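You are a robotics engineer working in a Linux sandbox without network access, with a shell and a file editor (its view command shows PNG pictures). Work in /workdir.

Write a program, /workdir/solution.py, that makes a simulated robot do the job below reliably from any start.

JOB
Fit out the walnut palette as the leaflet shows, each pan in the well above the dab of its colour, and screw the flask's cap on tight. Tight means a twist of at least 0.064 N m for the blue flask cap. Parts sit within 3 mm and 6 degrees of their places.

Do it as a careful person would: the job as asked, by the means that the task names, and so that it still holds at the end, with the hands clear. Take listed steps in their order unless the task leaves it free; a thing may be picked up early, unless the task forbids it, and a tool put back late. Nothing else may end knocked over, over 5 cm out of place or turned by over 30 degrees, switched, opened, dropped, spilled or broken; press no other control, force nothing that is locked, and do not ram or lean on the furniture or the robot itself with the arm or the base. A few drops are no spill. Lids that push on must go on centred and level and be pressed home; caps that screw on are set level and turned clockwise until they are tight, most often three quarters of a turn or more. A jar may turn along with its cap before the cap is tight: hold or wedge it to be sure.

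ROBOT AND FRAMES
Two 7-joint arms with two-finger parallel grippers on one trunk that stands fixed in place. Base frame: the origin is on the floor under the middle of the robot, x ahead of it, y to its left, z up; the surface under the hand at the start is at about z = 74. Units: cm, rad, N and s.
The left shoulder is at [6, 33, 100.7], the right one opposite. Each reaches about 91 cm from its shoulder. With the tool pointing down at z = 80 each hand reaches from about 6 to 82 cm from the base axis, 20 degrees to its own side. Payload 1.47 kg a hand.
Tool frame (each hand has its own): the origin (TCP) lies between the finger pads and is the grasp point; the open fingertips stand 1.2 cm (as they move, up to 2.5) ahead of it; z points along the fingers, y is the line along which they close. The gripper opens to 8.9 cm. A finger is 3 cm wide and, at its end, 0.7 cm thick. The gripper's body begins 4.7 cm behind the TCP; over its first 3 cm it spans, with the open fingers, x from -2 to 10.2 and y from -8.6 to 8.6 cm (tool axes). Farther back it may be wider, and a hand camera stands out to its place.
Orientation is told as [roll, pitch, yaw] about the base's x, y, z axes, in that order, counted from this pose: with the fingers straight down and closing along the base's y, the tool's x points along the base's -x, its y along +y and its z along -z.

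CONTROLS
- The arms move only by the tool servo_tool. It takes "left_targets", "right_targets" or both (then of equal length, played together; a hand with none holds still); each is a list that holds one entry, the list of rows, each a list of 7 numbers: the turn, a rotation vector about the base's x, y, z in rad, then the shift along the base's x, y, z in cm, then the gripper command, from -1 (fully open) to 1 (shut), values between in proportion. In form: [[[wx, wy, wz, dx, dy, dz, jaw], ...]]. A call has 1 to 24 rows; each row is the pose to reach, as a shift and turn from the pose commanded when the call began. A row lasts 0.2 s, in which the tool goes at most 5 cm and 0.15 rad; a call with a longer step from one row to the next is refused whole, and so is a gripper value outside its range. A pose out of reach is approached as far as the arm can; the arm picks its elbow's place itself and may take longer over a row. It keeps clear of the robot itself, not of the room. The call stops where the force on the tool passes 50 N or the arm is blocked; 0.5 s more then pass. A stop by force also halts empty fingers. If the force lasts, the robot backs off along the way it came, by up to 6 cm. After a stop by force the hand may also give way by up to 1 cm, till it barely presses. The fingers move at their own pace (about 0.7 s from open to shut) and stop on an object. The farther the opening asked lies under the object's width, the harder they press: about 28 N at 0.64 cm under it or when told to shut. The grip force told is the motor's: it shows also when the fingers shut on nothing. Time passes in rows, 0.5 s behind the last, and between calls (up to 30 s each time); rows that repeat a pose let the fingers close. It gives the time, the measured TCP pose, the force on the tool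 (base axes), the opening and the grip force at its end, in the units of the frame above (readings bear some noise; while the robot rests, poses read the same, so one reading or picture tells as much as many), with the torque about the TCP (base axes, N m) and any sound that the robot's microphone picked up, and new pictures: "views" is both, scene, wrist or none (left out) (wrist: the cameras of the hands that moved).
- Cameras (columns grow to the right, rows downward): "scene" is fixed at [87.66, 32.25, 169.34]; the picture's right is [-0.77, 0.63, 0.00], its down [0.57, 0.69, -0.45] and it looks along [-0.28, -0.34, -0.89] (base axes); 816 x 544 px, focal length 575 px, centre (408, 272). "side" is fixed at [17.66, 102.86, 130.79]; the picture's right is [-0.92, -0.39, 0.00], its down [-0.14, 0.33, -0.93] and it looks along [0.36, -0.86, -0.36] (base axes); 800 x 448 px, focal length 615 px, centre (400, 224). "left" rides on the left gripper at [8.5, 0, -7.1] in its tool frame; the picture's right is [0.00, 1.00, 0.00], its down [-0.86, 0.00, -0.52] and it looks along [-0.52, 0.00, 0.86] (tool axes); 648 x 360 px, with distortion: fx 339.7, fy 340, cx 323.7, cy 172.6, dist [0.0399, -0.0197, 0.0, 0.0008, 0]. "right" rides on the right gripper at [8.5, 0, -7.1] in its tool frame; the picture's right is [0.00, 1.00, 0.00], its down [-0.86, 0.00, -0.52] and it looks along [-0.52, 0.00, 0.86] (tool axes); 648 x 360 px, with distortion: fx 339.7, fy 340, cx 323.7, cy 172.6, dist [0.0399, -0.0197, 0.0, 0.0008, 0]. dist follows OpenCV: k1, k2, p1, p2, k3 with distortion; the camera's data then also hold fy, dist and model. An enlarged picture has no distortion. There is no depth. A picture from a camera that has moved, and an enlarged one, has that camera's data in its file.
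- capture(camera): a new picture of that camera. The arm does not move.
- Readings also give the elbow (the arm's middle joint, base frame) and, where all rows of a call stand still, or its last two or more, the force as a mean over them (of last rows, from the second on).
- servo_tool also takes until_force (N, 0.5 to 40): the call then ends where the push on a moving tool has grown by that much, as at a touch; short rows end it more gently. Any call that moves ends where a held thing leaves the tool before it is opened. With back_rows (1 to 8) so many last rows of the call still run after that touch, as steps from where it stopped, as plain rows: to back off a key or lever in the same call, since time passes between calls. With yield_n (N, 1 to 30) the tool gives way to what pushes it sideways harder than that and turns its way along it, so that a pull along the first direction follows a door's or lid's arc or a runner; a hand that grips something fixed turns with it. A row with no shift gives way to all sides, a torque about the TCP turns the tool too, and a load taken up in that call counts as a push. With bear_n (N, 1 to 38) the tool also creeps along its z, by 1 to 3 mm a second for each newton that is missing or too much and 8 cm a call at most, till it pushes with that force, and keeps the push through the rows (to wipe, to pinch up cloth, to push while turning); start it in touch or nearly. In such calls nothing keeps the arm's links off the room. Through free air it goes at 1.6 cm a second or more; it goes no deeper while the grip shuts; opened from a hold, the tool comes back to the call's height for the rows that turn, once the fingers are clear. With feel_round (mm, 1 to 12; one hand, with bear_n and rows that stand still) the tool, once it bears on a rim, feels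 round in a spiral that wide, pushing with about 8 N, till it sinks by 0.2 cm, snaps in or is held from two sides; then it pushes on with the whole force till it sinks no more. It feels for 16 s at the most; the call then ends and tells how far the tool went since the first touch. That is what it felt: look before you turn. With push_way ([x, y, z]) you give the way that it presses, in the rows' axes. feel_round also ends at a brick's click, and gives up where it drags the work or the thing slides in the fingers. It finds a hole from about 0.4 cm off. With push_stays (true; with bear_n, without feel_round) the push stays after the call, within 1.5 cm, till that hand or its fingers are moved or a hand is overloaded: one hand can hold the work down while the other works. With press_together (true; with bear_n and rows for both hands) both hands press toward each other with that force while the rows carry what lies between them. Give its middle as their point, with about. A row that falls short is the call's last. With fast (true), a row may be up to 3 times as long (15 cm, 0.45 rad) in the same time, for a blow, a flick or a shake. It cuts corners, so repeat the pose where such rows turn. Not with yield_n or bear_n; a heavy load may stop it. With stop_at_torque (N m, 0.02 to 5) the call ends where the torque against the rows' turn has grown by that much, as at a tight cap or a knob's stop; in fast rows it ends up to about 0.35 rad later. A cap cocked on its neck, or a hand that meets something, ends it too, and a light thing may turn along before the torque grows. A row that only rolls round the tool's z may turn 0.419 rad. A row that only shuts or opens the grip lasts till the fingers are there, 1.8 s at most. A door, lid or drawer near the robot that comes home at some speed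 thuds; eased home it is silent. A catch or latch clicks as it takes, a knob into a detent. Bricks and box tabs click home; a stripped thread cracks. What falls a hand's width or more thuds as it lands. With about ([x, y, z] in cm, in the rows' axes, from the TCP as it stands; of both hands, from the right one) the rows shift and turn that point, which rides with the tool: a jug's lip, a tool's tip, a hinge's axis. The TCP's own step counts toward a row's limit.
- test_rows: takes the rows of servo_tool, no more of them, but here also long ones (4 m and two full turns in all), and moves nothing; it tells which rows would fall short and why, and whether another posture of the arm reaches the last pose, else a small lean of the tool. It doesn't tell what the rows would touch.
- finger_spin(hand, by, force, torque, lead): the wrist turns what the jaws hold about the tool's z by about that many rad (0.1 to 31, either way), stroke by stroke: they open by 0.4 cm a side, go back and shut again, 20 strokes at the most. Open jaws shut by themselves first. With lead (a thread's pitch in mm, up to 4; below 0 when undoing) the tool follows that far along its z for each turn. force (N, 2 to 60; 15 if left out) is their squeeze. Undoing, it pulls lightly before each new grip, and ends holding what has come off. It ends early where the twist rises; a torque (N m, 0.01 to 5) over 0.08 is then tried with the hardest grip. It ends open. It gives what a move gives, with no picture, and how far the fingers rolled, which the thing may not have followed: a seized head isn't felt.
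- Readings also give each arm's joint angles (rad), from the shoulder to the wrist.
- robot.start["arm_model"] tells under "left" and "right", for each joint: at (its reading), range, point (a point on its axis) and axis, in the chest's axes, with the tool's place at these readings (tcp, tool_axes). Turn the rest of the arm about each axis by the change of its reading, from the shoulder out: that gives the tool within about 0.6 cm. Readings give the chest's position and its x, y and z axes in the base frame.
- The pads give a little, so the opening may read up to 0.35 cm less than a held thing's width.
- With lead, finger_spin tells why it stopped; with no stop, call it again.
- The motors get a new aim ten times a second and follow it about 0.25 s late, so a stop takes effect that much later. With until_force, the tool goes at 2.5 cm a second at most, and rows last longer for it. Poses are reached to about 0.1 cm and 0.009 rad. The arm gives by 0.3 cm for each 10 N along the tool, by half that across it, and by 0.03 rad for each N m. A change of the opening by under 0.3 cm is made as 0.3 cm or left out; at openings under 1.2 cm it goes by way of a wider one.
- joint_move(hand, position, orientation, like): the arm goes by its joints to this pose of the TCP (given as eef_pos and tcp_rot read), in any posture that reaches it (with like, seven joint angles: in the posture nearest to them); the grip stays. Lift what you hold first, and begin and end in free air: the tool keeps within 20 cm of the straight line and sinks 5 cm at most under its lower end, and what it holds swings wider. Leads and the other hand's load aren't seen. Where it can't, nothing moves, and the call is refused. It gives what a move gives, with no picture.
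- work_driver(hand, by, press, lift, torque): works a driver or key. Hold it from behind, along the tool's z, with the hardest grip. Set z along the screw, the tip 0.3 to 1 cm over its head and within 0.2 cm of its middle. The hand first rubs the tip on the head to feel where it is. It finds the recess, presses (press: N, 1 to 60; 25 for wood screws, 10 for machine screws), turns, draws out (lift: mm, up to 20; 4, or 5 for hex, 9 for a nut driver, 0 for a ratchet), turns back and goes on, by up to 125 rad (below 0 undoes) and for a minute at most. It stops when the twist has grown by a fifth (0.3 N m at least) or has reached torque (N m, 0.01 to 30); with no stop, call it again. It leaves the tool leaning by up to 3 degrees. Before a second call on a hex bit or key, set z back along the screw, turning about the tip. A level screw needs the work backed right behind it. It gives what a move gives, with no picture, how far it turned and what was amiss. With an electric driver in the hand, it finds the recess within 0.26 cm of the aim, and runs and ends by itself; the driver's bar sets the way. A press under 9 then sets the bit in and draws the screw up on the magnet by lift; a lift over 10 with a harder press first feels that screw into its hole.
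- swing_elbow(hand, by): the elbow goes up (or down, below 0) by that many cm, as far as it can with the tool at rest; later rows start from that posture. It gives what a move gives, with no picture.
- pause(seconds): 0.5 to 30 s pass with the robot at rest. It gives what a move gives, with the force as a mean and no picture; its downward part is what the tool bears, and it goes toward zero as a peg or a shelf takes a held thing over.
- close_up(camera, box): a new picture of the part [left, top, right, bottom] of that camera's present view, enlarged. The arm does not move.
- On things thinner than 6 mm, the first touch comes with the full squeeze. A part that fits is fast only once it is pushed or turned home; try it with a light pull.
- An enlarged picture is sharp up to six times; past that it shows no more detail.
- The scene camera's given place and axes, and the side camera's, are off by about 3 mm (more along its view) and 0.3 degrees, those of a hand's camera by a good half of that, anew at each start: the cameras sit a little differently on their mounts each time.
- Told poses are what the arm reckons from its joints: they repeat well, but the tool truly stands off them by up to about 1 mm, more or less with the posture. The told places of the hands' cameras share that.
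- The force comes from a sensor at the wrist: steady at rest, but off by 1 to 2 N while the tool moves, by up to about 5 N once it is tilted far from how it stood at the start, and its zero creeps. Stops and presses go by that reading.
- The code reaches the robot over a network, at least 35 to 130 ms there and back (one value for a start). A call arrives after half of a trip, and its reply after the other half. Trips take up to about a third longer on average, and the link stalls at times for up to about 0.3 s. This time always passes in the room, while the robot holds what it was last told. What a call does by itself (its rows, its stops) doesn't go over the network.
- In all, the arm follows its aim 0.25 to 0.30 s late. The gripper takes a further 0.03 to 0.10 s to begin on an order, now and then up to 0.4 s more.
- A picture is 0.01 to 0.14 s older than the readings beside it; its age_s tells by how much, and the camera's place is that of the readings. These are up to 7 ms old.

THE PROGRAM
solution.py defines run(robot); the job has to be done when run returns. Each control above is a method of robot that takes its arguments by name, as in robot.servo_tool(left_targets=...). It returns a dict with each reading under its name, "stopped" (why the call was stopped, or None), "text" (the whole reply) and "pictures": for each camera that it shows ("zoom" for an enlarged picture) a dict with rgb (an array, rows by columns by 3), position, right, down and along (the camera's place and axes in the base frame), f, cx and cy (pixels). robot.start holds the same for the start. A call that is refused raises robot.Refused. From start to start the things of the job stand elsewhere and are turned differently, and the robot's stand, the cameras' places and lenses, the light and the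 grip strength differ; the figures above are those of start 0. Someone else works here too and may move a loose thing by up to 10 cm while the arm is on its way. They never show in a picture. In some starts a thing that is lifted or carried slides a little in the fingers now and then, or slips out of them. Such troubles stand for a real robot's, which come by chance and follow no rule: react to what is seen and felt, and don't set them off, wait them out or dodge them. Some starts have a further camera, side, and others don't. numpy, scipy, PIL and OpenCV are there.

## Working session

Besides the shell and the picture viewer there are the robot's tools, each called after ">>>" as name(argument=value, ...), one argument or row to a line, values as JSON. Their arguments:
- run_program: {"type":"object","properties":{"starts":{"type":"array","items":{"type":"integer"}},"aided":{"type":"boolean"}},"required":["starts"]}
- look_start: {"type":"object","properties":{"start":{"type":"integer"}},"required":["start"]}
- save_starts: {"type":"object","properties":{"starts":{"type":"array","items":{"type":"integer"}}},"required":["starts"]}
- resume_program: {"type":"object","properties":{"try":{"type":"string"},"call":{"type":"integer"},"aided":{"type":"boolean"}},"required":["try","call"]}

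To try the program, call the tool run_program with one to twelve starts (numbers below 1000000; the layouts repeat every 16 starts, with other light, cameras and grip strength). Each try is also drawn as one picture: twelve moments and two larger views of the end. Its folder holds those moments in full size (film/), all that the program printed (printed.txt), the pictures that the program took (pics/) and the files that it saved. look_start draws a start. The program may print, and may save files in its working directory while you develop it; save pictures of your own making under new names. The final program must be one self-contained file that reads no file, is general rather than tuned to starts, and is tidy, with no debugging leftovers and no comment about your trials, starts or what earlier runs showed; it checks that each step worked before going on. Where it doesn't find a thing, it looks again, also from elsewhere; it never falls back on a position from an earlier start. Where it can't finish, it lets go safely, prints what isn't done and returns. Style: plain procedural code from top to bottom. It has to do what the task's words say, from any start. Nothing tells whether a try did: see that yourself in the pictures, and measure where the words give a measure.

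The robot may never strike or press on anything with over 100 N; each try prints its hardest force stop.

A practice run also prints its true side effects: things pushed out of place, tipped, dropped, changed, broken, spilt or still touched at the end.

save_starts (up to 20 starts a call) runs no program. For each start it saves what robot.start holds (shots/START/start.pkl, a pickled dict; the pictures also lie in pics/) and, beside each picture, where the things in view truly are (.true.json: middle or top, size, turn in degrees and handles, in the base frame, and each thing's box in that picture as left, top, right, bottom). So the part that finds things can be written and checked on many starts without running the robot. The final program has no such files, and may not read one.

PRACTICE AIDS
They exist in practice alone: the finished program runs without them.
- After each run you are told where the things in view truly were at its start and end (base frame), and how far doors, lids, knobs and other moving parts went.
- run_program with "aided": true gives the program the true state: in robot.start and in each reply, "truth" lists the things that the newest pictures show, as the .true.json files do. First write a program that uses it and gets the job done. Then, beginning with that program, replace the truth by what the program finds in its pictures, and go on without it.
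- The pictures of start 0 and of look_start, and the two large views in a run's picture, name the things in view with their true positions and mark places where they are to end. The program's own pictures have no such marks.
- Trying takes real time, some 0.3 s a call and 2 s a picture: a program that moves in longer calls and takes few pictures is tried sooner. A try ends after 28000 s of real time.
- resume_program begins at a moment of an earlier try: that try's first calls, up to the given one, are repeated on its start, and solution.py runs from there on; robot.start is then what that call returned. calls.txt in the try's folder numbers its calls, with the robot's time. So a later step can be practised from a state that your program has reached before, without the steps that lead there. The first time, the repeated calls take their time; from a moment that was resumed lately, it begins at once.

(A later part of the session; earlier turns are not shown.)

View /workdir/tmp/o.png

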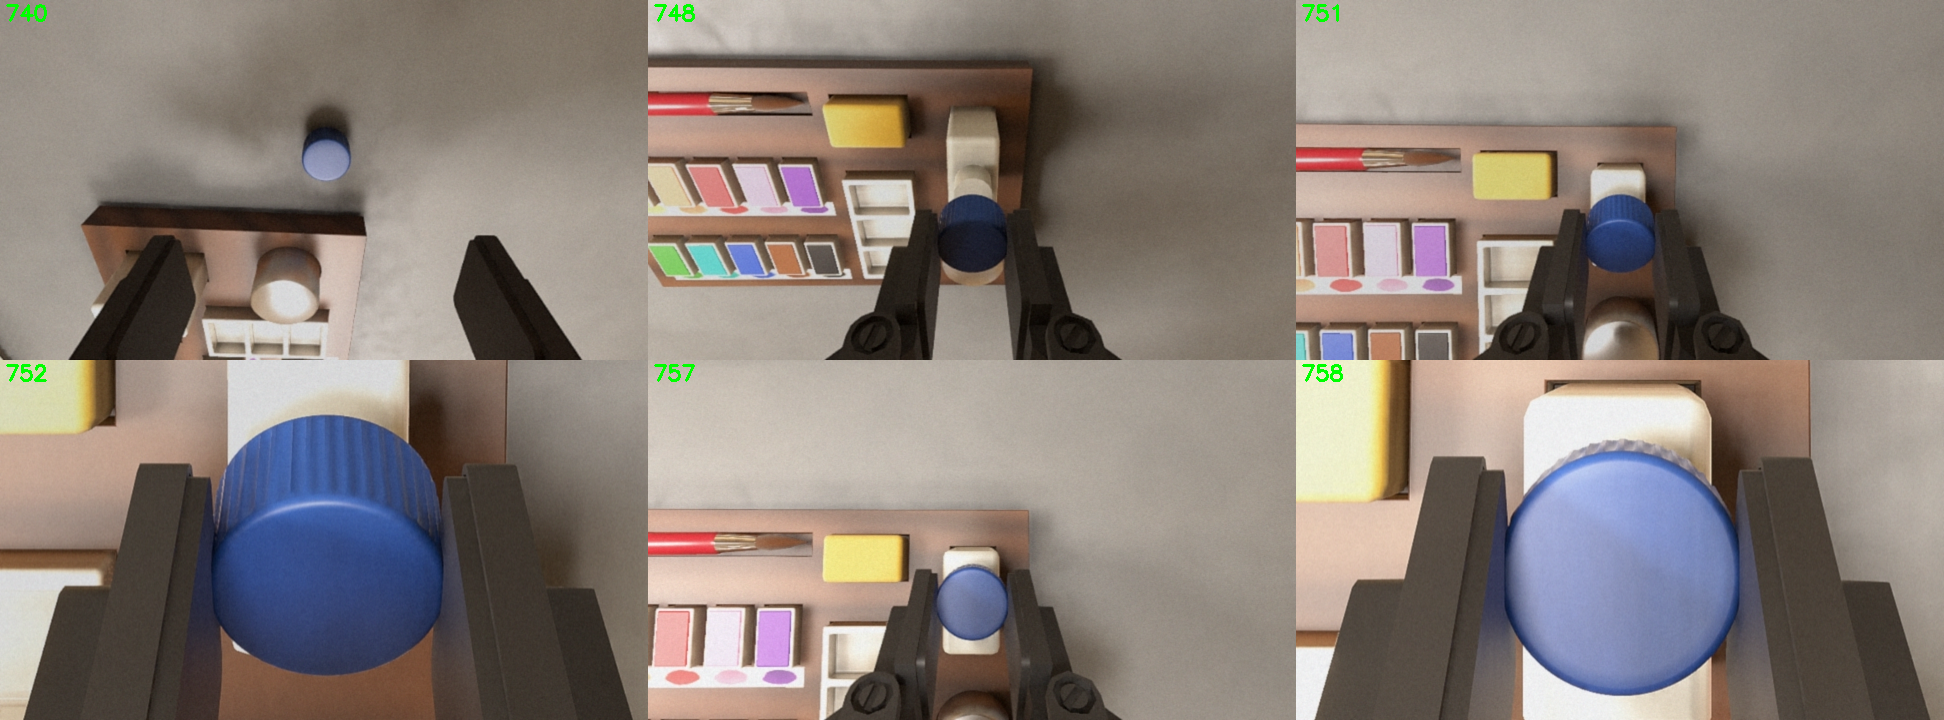

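```bash
cd /workdir && ls -la . dev tmp | head -120 && wc -l dev/p*.py && cat dev/build.py dev/ed.py
```

```text
.:
total 132
drwxr-xr-x 10 agent agent  4096 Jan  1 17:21 .
drwxr-xr-x 22 root  root   4096 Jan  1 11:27 ..
drwxr-xr-x  2 agent agent  4096 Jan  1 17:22 dev
drwxr-xr-x  2 agent agent  4096 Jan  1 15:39 dev_bak1
drwxr-xr-x  2 agent agent  4096 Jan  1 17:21 dev_bak2
-rw-r--r--  1 agent agent   781 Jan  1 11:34 mont.py
drwxr-xr-x  2 agent agent  4096 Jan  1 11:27 pics
drwxr-xr-x 49 agent agent  4096 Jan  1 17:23 runs
drwxr-xr-x 38 agent agent  4096 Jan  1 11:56 shots
-rw-r--r--  1 agent agent 89098 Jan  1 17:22 solution.py
drwxr-xr-x  3 agent agent  4096 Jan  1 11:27 start0
drwxr-xr-x  2 agent agent  4096 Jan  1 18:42 tmp

dev:
total 168
drwxr-xr-x  2 agent agent  4096 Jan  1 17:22 .
drwxr-xr-x 10 agent agent  4096 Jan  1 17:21 ..
-rw-r--r--  1 agent agent  2442 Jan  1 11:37 base.py
-rw-r--r--  1 agent agent   493 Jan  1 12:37 build.py
-rw-r--r--  1 agent agent   799 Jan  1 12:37 dbg.py
-rw-r--r--  1 agent agent   351 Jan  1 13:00 ed.py
-rw-r--r--  1 agent agent  4208 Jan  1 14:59 exp1.py
-rw-r--r--  1 agent agent  1692 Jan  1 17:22 exp2.py
-rw-r--r--  1 agent agent  2037 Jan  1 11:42 kin0.py
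-rw-r--r--  1 agent agent  3981 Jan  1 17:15 off.py
-rw-r--r--  1 agent agent  5297 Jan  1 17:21 p0_head.py
-rw-r--r--  1 agent agent 11507 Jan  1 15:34 p1_vision.py
-rw-r--r--  1 agent agent 11152 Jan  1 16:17 p2_find.py
-rw-r--r--  1 agent agent 10177 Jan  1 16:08 p2_grope.py
-rw-r--r--  1 agent agent  8123 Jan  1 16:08 p3_arm.py
-rw-r--r--  1 agent agent  9230 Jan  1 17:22 p4_plan.py
-rw-r--r--  1 agent agent  6096 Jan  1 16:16 p4_rescue.py
-rw-r--r--  1 agent agent 25022 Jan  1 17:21 p5_job.py
-rw-r--r--  1 agent agent  1402 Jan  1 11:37 t1.py
-rw-r--r--  1 agent agent  1309 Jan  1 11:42 t2.py
-rw-r--r--  1 agent agent  3330 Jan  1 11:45 t3.py
-rw-r--r--  1 agent agent  1269 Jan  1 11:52 t4.py
-rw-r--r--  1 agent agent  1214 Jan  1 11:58 t5.py
-rw-r--r--  1 agent agent  1272 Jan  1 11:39 util.py

tmp:
total 12420
drwxr-xr-x  2 agent agent    4096 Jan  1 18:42 .
drwxr-xr-x 10 agent agent    4096 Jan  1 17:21 ..
-rw-r--r--  1 agent agent  835756 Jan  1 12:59 a.png
-rw-r--r--  1 agent agent    1041 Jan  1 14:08 a1.py
-rw-r--r--  1 agent agent    2970 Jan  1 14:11 a2.py
-rw-r--r--  1 agent agent     993 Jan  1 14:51 a3.py
-rw-r--r--  1 agent agent     496 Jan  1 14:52 a4.py
-rw-r--r--  1 agent agent 2191339 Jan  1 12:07 b.png
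-rw-r--r--  1 agent agent     363 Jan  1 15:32 b1.py
-rw-r--r--  1 agent agent    1949 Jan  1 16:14 b2.py
-rw-r--r--  1 agent agent     663 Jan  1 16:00 b3.py
-rw-r--r--  1 agent agent     994 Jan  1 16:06 b4.py
-rw-r--r--  1 agent agent    1257 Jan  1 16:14 b5.py
-rw-r--r--  1 agent agent     764 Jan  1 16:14 b6.py
-rw-r--r--  1 agent agent     773 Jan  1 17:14 c1.py
-rw-r--r--  1 agent agent    1312 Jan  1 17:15 c2.py
-rw-r--r--  1 agent agent    1337 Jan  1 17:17 c3.py
-rw-r--r--  1 agent agent     985 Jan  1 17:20 c4.py
-rw-r--r--  1 agent agent  252609 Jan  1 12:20 col.pkl
-rw-r--r--  1 agent agent    3447 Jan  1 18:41 d1.py
-rw-r--r--  1 agent agent    2074 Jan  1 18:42 d2.py
-rw-r--r--  1 agent agent    1232 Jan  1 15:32 drops.py
-rw-r--r--  1 agent agent   23197 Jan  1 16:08 f_12_0.pkl
-rw-r--r--  1 agent agent  158568 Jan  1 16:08 f_12_0.png
-rw-r--r--  1 agent agent    3433 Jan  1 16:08 f_12_1.pkl
-rw-r--r--  1 agent agent  157361 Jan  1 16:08 f_12_1.png
-rw-r--r--  1 agent agent    3433 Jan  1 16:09 f_12_2.pkl
-rw-r--r--  1 agent agent  123660 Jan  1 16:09 f_12_2.png
-rw-r--r--  1 agent agent    3591 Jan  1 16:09 f_12_3.pkl
-rw-r--r--  1 agent agent  124387 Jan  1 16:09 f_12_3.png
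-rw-r--r--  1 agent agent    1237 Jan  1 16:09 f_12_4.pkl
-rw-r--r--  1 agent agent  142667 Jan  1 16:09 f_12_4.png
-rw-r--r--  1 agent agent    3433 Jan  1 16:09 f_12_5.pkl
-rw-r--r--  1 agent agent  153033 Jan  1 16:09 f_12_5.png
-rw-r--r--  1 agent agent    2884 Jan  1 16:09 f_12_6.pkl
-rw-r--r--  1 agent agent  138974 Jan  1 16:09 f_12_6.png
-rw-r--r--  1 agent agent   23197 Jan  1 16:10 f_12_7.pkl
-rw-r--r--  1 agent agent  116703 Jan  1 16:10 f_12_7.png
-rw-r--r--  1 agent agent   17707 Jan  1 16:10 f_12_8.pkl
-rw-r--r--  1 agent agent  149946 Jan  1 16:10 f_12_8.png
-rw-r--r--  1 agent agent    3433 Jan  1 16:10 f_13_0.pkl
-rw-r--r--  1 agent agent  125177 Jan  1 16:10 f_13_0.png
-rw-r--r--  1 agent agent    3433 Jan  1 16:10 f_13_1.pkl
-rw-r--r--  1 agent agent  145850 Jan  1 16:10 f_13_1.png
-rw-r--r--  1 agent agent    3433 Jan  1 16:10 f_13_2.pkl
-rw-r--r--  1 agent agent  162287 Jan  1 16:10 f_13_2.png
-rw-r--r--  1 agent agent    3591 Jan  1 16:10 f_13_3.pkl
-rw-r--r--  1 agent agent  134643 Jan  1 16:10 f_13_3.png
-rw-r--r--  1 agent agent    2884 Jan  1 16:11 f_13_4.pkl
-rw-r--r--  1 agent agent  135880 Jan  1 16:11 f_13_4.png
-rw-r--r--  1 agent agent    3433 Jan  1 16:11 f_13_5.pkl
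-rw-r--r--  1 agent agent  133124 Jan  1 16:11 f_13_5.png
-rw-r--r--  1 agent agent    7825 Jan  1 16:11 f_13_6.pkl
-rw-r--r--  1 agent agent   77833 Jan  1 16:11 f_13_6.png
-rw-r--r--  1 agent agent    3433 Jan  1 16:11 f_13_7.pkl
-rw-r--r--  1 agent agent   75014 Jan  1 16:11 f_13_7.png
-rw-r--r--  1 agent agent   17707 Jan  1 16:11 f_13_8.pkl
-rw-r--r--  1 agent agent  151370 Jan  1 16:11 f_13_8.png
-rw-r--r--  1 agent agent    3433 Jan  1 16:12 f_14_0.pkl
-rw-r--r--  1 agent agent  138380 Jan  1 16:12 f_14_0.png
-rw-r--r--  1 agent agent    3433 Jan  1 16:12 f_14_1.pkl
-rw-r--r--  1 agent agent  114009 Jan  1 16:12 f_14_1.png
-rw-r--r--  1 agent agent    3433 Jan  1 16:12 f_14_2.pkl
-rw-r--r--  1 agent agent  111143 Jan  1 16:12 f_14_2.png
-rw-r--r--  1 agent agent    3591 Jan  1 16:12 f_14_3.pkl
-rw-r--r--  1 agent agent  115616 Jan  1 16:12 f_14_3.png
-rw-r--r--  1 agent agent    3433 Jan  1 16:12 f_14_4.pkl
-rw-r--r--  1 agent agent  164968 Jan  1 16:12 f_14_4.png
-rw-r--r--  1 agent agent    2884 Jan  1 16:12 f_14_5.pkl
-rw-r--r--  1 agent agent  104733 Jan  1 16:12 f_14_5.png
-rw-r--r--  1 agent agent   23197 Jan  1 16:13 f_14_6.pkl
-rw-r--r--  1 agent agent  108141 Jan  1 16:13 f_14_6.png
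-rw-r--r--  1 agent agent    6178 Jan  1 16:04 f_14_7.pkl
-rw-r--r--  1 agent agent  137417 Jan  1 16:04 f_14_7.png
-rw-r--r--  1 agent agent    3433 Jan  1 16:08 f_15_0.pkl
-rw-r--r--  1 agent agent  112670 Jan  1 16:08 f_15_0.png
  115 dev/p0_head.py
  224 dev/p1_vision.py
  190 dev/p2_find.py
  175 dev/p2_grope.py
  176 dev/p3_arm.py
  166 dev/p4_plan.py
   92 dev/p4_rescue.py
  458 dev/p5_job.py
 1596 total
import sys,glob,re
src=''.join(open(f).read() for f in sorted(glob.glob('/workdir/dev/p[0-9]_*.py')))
if 'final' in sys.argv:
    src=''.join(l for l in src.splitlines(True) if not l.rstrip().endswith('# DBG'))
    src=src.replace('.Refused as refusal:','.Refused:')
else:
    src+='\n\n'+open('/workdir/dev/dbg.py').read()
    for f in sys.argv[1:]: src+='\n'+open(f).read()
compile(src,'solution.py','exec'); open('/workdir/solution.py','w').write(src); print(len(src.splitlines()),'lines')
def sub(f,*pairs):
    f='/workdir/dev/'+f; s=open(f).read()
    for a,b in zip(pairs[::2],pairs[1::2]):
        assert s.count(a)==1,(f,s.count(a),a[:80]); s=s.replace(a,b)
    open(f,'w').write(s)
def between(f,a,b,new):
    f='/workdir/dev/'+f; s=open(f).read(); i=s.index(a); j=s.index(b,i) if b else len(s)
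    open(f,'w').write(s[:i]+new+s[j:])
```

```bash
cd /workdir && cat dev/p0_head.py dev/p1_vision.py
```

```text
"""Fits out the walnut palette in the leaflet's order and screws the flask's cap on.

Lengths are in cm. A pose is a 4 x 4 matrix in the base frame; a part's origin is the middle of its foot.
"""
import itertools

import cv2
import numpy as np
from scipy.ndimage import grey_closing, grey_erosion, grey_opening
from scipy.optimize import linear_sum_assignment
from scipy.spatial.transform import Rotation


# ---------------------------------------------------------------- geometry

def turn(vector):
    return cv2.Rodrigues(np.asarray(vector, float))[0]


def turn_vector(matrix):
    return Rotation.from_matrix(matrix[:3, :3]).as_rotvec()


def pose(place=(0, 0, 0), vector=(0, 0, 0)):
    matrix = np.eye(4)
    matrix[:3, :3], matrix[:3, 3] = turn(vector), place
    return matrix


def level(x, y, z, yaw):
    return pose((x, y, z), (0, 0, yaw))


def shifted(matrix, shift):
    return pose(shift) @ matrix


def apply(matrix, points):
    return np.asarray(points, float) @ matrix[:3, :3].T + matrix[:3, 3]


def yaw_of(matrix):
    return np.arctan2(matrix[1, 0] - matrix[0, 1], matrix[0, 0] + matrix[1, 1])


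def apart(first, second):
    return np.linalg.norm(first[:2, 3] - second[:2, 3])


def wrap(angle):
    return (angle + np.pi) % (2 * np.pi) - np.pi


def box(length, width, low, high, radius=0.0, x=0.0, y=0.0):
    """Corner points of a box whose edges are rounded with this radius."""
    ways = np.array([way for way in itertools.product((0, 0.5, 1), repeat=3) if max(way) == 1] if radius else [(1., 1, 1)])
    corner = np.array([length, width, high - low]) / 2 - radius + radius * ways / np.linalg.norm(ways, axis=1)[:, None]
    return np.vstack([corner * signs for signs in itertools.product((-1, 1), repeat=3)]) + (x, y, (low + high) / 2)


def drum(radius, low, high, x=0.0, y=0.0):
    angles = np.arange(40) * np.pi / 20
    return np.array([(x + radius * np.cos(a), y + radius * np.sin(a), z) for a in angles for z in {low, high}])


def rod(*stations):
    """A round body along x at the brush's height, from pairs of x and radius."""
    angles = np.arange(20) * np.pi / 10
    return np.array([(x, radius * np.cos(a), 0.6 + radius * np.sin(a)) for x, radius in stations for a in angles])


# ---------------------------------------------------------------- the kit

TABLE_Z = 74.0
PALETTE_HEIGHT = 2.0
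WARM = ('purple', 'pink', 'red', 'orange', 'yellow')
COOL = ('black', 'brown', 'blue', 'teal', 'green')
ORDER = WARM + COOL + ('dish', 'sponge', 'brush', 'cup', 'flask', 'cap')
CAP_TORQUE = 0.1
WELLS = [(x, y) for y in (1.3, -4.5) for x in (-0.2, -2.7, -5.2, -7.7, -10.2)]
DAB_BELOW_WELL = 2.15

# Every shape is a list of convex bodies; seen from above, a later body hides the earlier ones.
SHAPES = {
    'pan': [box(1.9, 3.0, 0, 1.14, 0.1), box(1.62, 2.72, 1.14, 1.18)],
    'dish': [box(4.0, 8.0, 0, 1.4, 0.12)] + [box(3.34, 2.22, 1.36, 1.36, y=y) for y in (-2.55, 0, 2.55)],
    'sponge': [box(4.0, 2.4, 0, 2.2, 0.33)],
    'brush': [rod((-6.25, 0.48), (-2, 0.56), (1.73, 0.6)), rod((1.73, 0.52), (3.75, 0.36)),
              rod((3.75, 0.36), (4.6, 0.4), (6.25, 0.03))],
    'cup': [drum(1.9, 0, 3.2), drum(1.82, 3.2, 3.2), drum(1.6, 3.2, 3.2)],
    'flask': [box(2.4, 4.4, 0, 5.2, 0.31), drum(0.85, 5.2, 6.4), drum(0.85, 6.4, 6.4)],
    'cap': [drum(0.92, 0, 0), np.vstack([drum(1.25, 0, 1.45), drum(1.15, 1.55, 1.55)])],
    'fingers': [box(3.16, 0.76, -4.9, 1.09, 0.05, y=y) for y in (-4.83, 4.83)],
    'palette': [box(25.6, 15.8, 0, 2), box(25.6, 15.8, 2, 2), box(12.76, 1.28, 2, 2, x=-5.2, y=6.0),
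                box(4.12, 2.52, 2, 2, x=4.3, y=5.3), box(4.12, 8.12, 2, 2, x=4.3, y=-2.1),
                box(2.52, 4.52, 2, 2, x=9.8, y=3.7), drum(1.98, 2, 2, x=9.8, y=-3.5)]
               + [box(2.02, 3.12, 2, 2, x=x, y=y) for x, y in WELLS]
               + [box(12.5, 1.0, 2.02, 2.02, x=-5.2, y=y - DAB_BELOW_WELL) for y in (1.3, -4.5)],
}
SIZES = {kind: np.ptp(np.vstack(bodies), axis=0) for kind, bodies in SHAPES.items()}
# Turn about the upright axis after which a thing looks the same; 0 for round things.
PERIODS = {'pan': np.pi, 'dish': np.pi, 'sponge': np.pi, 'flask': np.pi, 'brush': 2 * np.pi, 'palette': 2 * np.pi,
           'cup': 0, 'cap': 0}

# Colours on a scale where the table is a grey of 0.45.
COLOURS = {'purple': (0.43, 0.26, 0.58), 'pink': (0.82, 0.5, 0.64), 'red': (0.73, 0.2, 0.2), 'orange': (0.86, 0.49, 0.2),
           'yellow': (0.91, 0.83, 0.21), 'black': (0.18, 0.17, 0.17), 'brown': (0.47, 0.29, 0.19), 'blue': (0.21, 0.31, 0.7),
           'teal': (0.21, 0.58, 0.58), 'green': (0.28, 0.54, 0.22), 'sponge': (0.87, 0.69, 0.28), 'cap': (0.15, 0.27, 0.58),
           'brush': (0.55, 0.15, 0.15), 'dish': (0.62, 0.61, 0.59), 'flask': (0.84, 0.84, 0.83), 'cup': (0.35, 0.35, 0.35)}
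KINDS = {name: 'pan' if name in WARM + COOL else name for name in COLOURS}
# The middle of each pocket on the palette, and how deep the pockets are.
POCKETS = {'dish': (4.3, -2.1), 'sponge': (4.3, 5.3), 'brush': (-5.2, 6.0), 'cup': (9.8, -3.5), 'flask': (9.8, 3.7)}
DEPTHS = {'pan': 0.4, 'dish': 0.4, 'sponge': 0.8, 'brush': 0.4, 'cup': 0.8, 'flask': 1.4, 'cap': 0.55}
# How far over a part's foot the fingertips stay.
GRIP_HEIGHTS = {'pan': 0.53, 'dish': 0.6, 'sponge': 0.95, 'brush': 0.2, 'cup': 1.6, 'flask': 2.3, 'cap': 0.35}


# ---------------------------------------------------------------- pictures and edge fitting

def prepare(shot, tool, width):
    """A picture without distortion, with its edge directions and the fingers that stand in it."""
    lens = np.array([[shot['f'], 0, shot['cx'] - 0.5], [0, shot.get('fy', shot['f']), shot['cy'] - 0.5], [0, 0, 1]])
    rgb = np.asarray(shot['rgb'], np.float32)
    if shot.get('dist') is not None:
        maps = cv2.initUndistortRectifyMap(lens, np.array(shot['dist'], float), None, lens, rgb.shape[1::-1], cv2.CV_32FC1)
        rgb = np.clip(cv2.remap(rgb, *maps, cv2.INTER_CUBIC, borderMode=cv2.BORDER_REPLICATE), 0, 255)
    soft = cv2.GaussianBlur(rgb, (0, 0), 0.7)
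    tone = np.log(soft + 25)
    tone = 0.6 * tone.mean(axis=2, keepdims=True) + 1.4 * (tone - tone.mean(axis=2, keepdims=True))
    across, down = cv2.Sobel(tone, -1, 1, 0) / 8, cv2.Sobel(tone, -1, 0, 1) / 8
    xx, yy, xy = (across * across).sum(axis=2), (down * down).sum(axis=2), (across * down).sum(axis=2)
    tip = fingertip(width)
    knuckle = max(2.0, 3.6 - width / 4)
    finger = np.vstack([box(3.3, 1.3, tip + 0.2, tip + 0.2, y=width / 2 + 0.45),
                        box(3.6, knuckle, tip - 5.0, tip - 5.0, y=width / 2 - 0.2 + knuckle / 2)])
    return {'rgb': rgb, 'soft': soft, 'slope': np.sqrt(xx + yy), 'eye': np.array(shot['position'], float),
            'field': np.dstack([xx - yy, 2 * xy]) / (xx + yy + 0.015 ** 2)[..., None],
            'matrix': lens @ np.array([shot['right'], shot['down'], shot['along']], float),
            'tool': tool, 'fingers': [apply(tool, finger * (1, side, 1)) for side in (-1, 1)]}


def fingertip(width):
    """How far the fingertips stand ahead of the TCP at this opening."""
    return np.sqrt(5.5 ** 2 - (width / 2 - 0.9) ** 2) - 3.0


def project(picture, points):
    rays = (points - picture['eye']) @ picture['matrix'].T
    return rays[..., :2] / np.maximum(rays[..., 2:], 1e-3)


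def on_plane(picture, pixels, z):
    rays = np.column_stack([pixels, np.ones(len(pixels))]) @ np.linalg.inv(picture['matrix']).T
    return picture['eye'] + rays * (z - picture['eye'][2]) / np.minimum(rays[:, 2:], -1e-3)


def in_frame(picture, pixels):
    return np.all((pixels > 7) & (pixels < np.array(picture['rgb'].shape[1::-1]) - 8), axis=-1)


def sample(image, pixels):
    spots = np.ascontiguousarray(pixels, np.float32).reshape(len(pixels), -1, 2)
    values = cv2.remap(image, spots, None, cv2.INTER_LINEAR, borderMode=cv2.BORDER_REPLICATE)
    return values.reshape(pixels.shape[:-1] + image.shape[2:])


def bearing(picture, points):
    """Where the lines of sight to these points cross a level plane 1 cm under the camera."""
    rays = points - picture['eye']
    return rays[:, :2] / np.maximum(-rays[:, 2:], 0.3)


def rim(picture, body):
    """The corners of a convex body that make its outline, counterclockwise."""
    return body[cv2.convexHull(bearing(picture, body).astype(np.float32), returnPoints=False)[:, 0]]


def behind(picture, corners, points, margin=0.0):
    """Which points lie within the outline with these corners, widened by the margin (rad)."""
    ring, spots = bearing(picture, corners), bearing(picture, points)
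    sides = np.roll(ring, -1, axis=0) - ring
    outward = sides[:, ::-1] * (1, -1) / (np.linalg.norm(sides, axis=1)[:, None] + 1e-12)
    return np.all(spots @ outward.T - (ring * outward).sum(axis=1) < margin + 1e-9, axis=1)


def over_relief(relief, points):
    """How high these points lie over a map of heights on a grid of millimetres."""
    return points[..., 2] - sample(relief, (points[..., :2] + (0, 80)) * 10)


def in_sight(picture, points, cover):
    seen = in_frame(picture, project(picture, points))
    if 'relief' in picture:
        rays = (picture['eye'] - points) / np.linalg.norm(picture['eye'] - points, axis=1)[:, None]
        seen &= np.all(over_relief(picture['relief'], points[:, None] + np.arange(0.2, 6, 0.3)[:, None] * rays[:, None]) > 0, axis=1)
    for body in cover:
        seen &= ~behind(picture, rim(picture, body), points, 0.008)
    return seen


def bodies_of(kind, where):
    return [apply(where, body) for body in SHAPES[kind]]


def outline(picture, kind, where, spacing):
    """Points along the edges that a thing shows in this picture, and the edges' directions."""
    points, ways = np.zeros((0, 3)), np.zeros((0, 3))
    from_below = (picture['eye'] - where[:3, 3]) @ where[:3, 2] < SIZES[kind][2] / 2
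    for body in SHAPES[kind][::-1 if from_below else 1]:
        corners = rim(picture, apply(where, body))
        if len(points) and np.ptp(body[:, 2]):
            clear = ~behind(picture, corners, points, 0.002)
            points, ways = points[clear], ways[clear]
        sides = np.roll(corners, -1, axis=0) - corners
        lengths = np.linalg.norm(sides, axis=1) + 1e-9
        ends = np.cumsum(lengths)
        along = np.arange(spacing / 2, ends[-1], spacing)
        side = np.searchsorted(ends, along)
        way = sides[side] / lengths[side, None]
        points = np.vstack([points, corners[side] + way * (along - ends[side] + lengths[side])[:, None]])
        ways = np.vstack([ways, way])
    return points, ways


def normals_at(picture, points, ways):
    steps = project(picture, points + 0.01 * ways) - project(picture, points)
    return steps[:, ::-1] * (1, -1) / (np.linalg.norm(steps, axis=1)[:, None] + 1e-12)


def doubled(normals):
    return np.column_stack([normals[:, 0] ** 2 - normals[:, 1] ** 2, 2 * normals[:, 0] * normals[:, 1]])


def support(picture, kind, where, cover):
    """How well the picture's edges bear out this pose (up to 1), and the share of the outline in sight."""
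    points, ways = outline(picture, kind, where, 0.2)
    seen = in_sight(picture, points, cover)
    if seen.sum() < 8:
        return 0.0, 0.0
    points, ways = points[seen], ways[seen]
    agreement = sample(picture['field'], project(picture, points)) * doubled(normals_at(picture, points, ways))
    return agreement.sum(axis=1).mean(), seen.mean()


def search(picture, kind, guesses, axes, radius, step, cover=()):
    """The score and pose that do best among the guesses, each shifted by up to the radius along two axes."""
    line = np.arange(-round(radius / step), round(radius / step) + 1) * step
    shifts = np.array(list(itertools.product(line, line))) @ axes
    field = cv2.GaussianBlur(picture['field'], (0, 0), 0.4 * step * pixels_per_cm(picture, guesses[0]))
    field[painted(picture, cover)] = field[[0, -1]] = field[:, [0, -1]] = 0
    best = (-1.0, guesses[0])
    for guess in guesses:
        points, ways = outline(picture, kind, guess, SIZES[kind].max() / 14)
        values = sample(field, project(picture, points + shifts[:, None]))
        scores = values.reshape(len(shifts), -1) @ doubled(normals_at(picture, points, ways)).ravel() / len(points)
        if scores.max() > best[0]:
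            best = (scores.max(), shifted(guess, shifts[scores.argmax()]))
    return best


def search_level(picture, kind, guess, yaws, radius, step, cover):
    guesses = [pose(guess[:3, 3], (0, 0, yaw)) @ shifted(guess, -guess[:3, 3]) for yaw in yaws]
    return search(picture, kind, guesses, np.eye(3)[:2], radius, step, cover)


def pixels_per_cm(picture, where):
    return np.linalg.norm(np.cross(*picture['matrix'][::2])) / np.linalg.norm(where[:3, 3] - picture['eye'])


def edge_offsets(picture, pixels, normals, reach):
    """Along each normal: how far off the nearest clear edge lies, in pixels, and how much to trust it."""
    offsets = np.arange(-np.ceil(2 * reach) - 3, np.ceil(2 * reach) + 3.5, 0.5)
    lines = pixels[:, None] + offsets[:, None] * normals[:, None]
    profile = sum(sample(picture['soft'], lines + side * normals[:, None, ::-1] * (1, -1)) for side in (-1, 0, 1)) / 3
    slope = np.linalg.norm(profile[:, 2:] - profile[:, :-2], axis=2)
    before, middle, after = slope[:, :-2], slope[:, 1:-1], slope[:, 2:]
    trust = middle ** 2 / (middle ** 2 + 6.0 ** 2) * ((middle >= before) & (middle > after))
    pick = np.arange(len(pixels)), (trust * middle ** 0.3 * np.exp(-0.5 * (offsets[2:-2] / reach) ** 2)).argmax(axis=1)
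    fine = 0.25 * (before - after)[pick] / np.minimum((before - 2 * middle + after)[pick], -1e-6)
    return offsets[2:-2][pick[1]] + np.clip(fine, -0.25, 0.25), trust[pick]


def fit(views, kind, start, spread, prior=None, reach=0.2):
    """Draws a thing's outline onto the edges of the views, which are pairs of a picture and what hides things in it.

    The spread tells how far it may shift along and turn about its own axes, counted from the prior pose.
    """
    where, prior = start, start if prior is None else prior
    for share in (1, 1, 0.7, 0.5, 0.35, 0.25, 0.2, 0.2):
        away = np.linalg.inv(prior) @ where
        matrix = np.diag(1 / np.square(spread))
        vector = -matrix @ np.r_[away[:3, 3], turn_vector(away)]
        for picture, cover in views:
            scale = pixels_per_cm(picture, where)
            points, ways = outline(picture, kind, where, max(3 / scale, SIZES[kind].max() / 150))
            seen = in_sight(picture, points, cover)
            if seen.sum() < 8:
                continue
            points, normals = points[seen], normals_at(picture, points[seen], ways[seen])
            pixels, window = project(picture, points), max(1.0, share * reach * scale)
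            offsets, trust = edge_offsets(picture, pixels, normals, window)
            motions = [np.tile(axis, (len(points), 1)) for axis in where[:3, :3].T]
            motions += [np.cross(axis, points - where[:3, 3]) for axis in where[:3, :3].T]
            slopes = np.column_stack([((project(picture, points + 1e-4 * motion) - pixels) * normals).sum(axis=1) * 1e4
                                      for motion in motions])
            weights = 0.3 * trust / (1 + (offsets / (0.7 * window)) ** 2) ** 2
            matrix += slopes.T @ (slopes * weights[:, None])
            vector += slopes.T @ (offsets * weights)
        change = np.linalg.solve(matrix, vector)
        where = where @ pose(change[:3], change[3:])
    return where


def painted(picture, bodies):
    mask = np.zeros(picture['rgb'].shape[:2], np.uint8)
    for body in bodies:
        pixels = project(picture, rim(picture, body))
        if np.abs(pixels).max() < 1e4:
            cv2.fillConvexPoly(mask, (pixels * 8).round().astype(np.int32), 1, shift=3)
    return mask > 0


def find_table(picture):
    """Marks the large, smooth, grey parts of a picture, and notes their colour as its white."""
    tone = np.log(cv2.GaussianBlur(picture['rgb'], (0, 0), 1.5) + 10)
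    tint = tone[..., ::2] - tone[..., 1:2]
    picture['open'] = ~painted(picture, picture['fingers'])
    smooth = (cv2.GaussianBlur(picture['slope'], (0, 0), 1.0) < 0.022) & picture['open']
    plain = smooth & (np.abs(tint).max(axis=2) < 0.2)
    grey, light = np.median(tint[plain], axis=0), np.median(tone[plain])
    off = np.linalg.norm(tint - grey, axis=2)
    _, labels, stats, _ = cv2.connectedComponentsWithStats((smooth & (off < 0.18)).astype(np.uint8), connectivity=4)
    least = 40 * (340 / (picture['eye'][2] - TABLE_Z)) ** 2
    table = np.zeros(smooth.shape, bool)
    for label in np.flatnonzero(stats[1:, cv2.CC_STAT_AREA] > least) + 1:
        part = labels == label
        if np.percentile(off[part], 20) < 0.05 and np.percentile(tone[part], 80) > light - 0.8:
            table |= part
    picture['table'], picture['white'] = table, np.exp([grey[0], 0, grey[1]])
```

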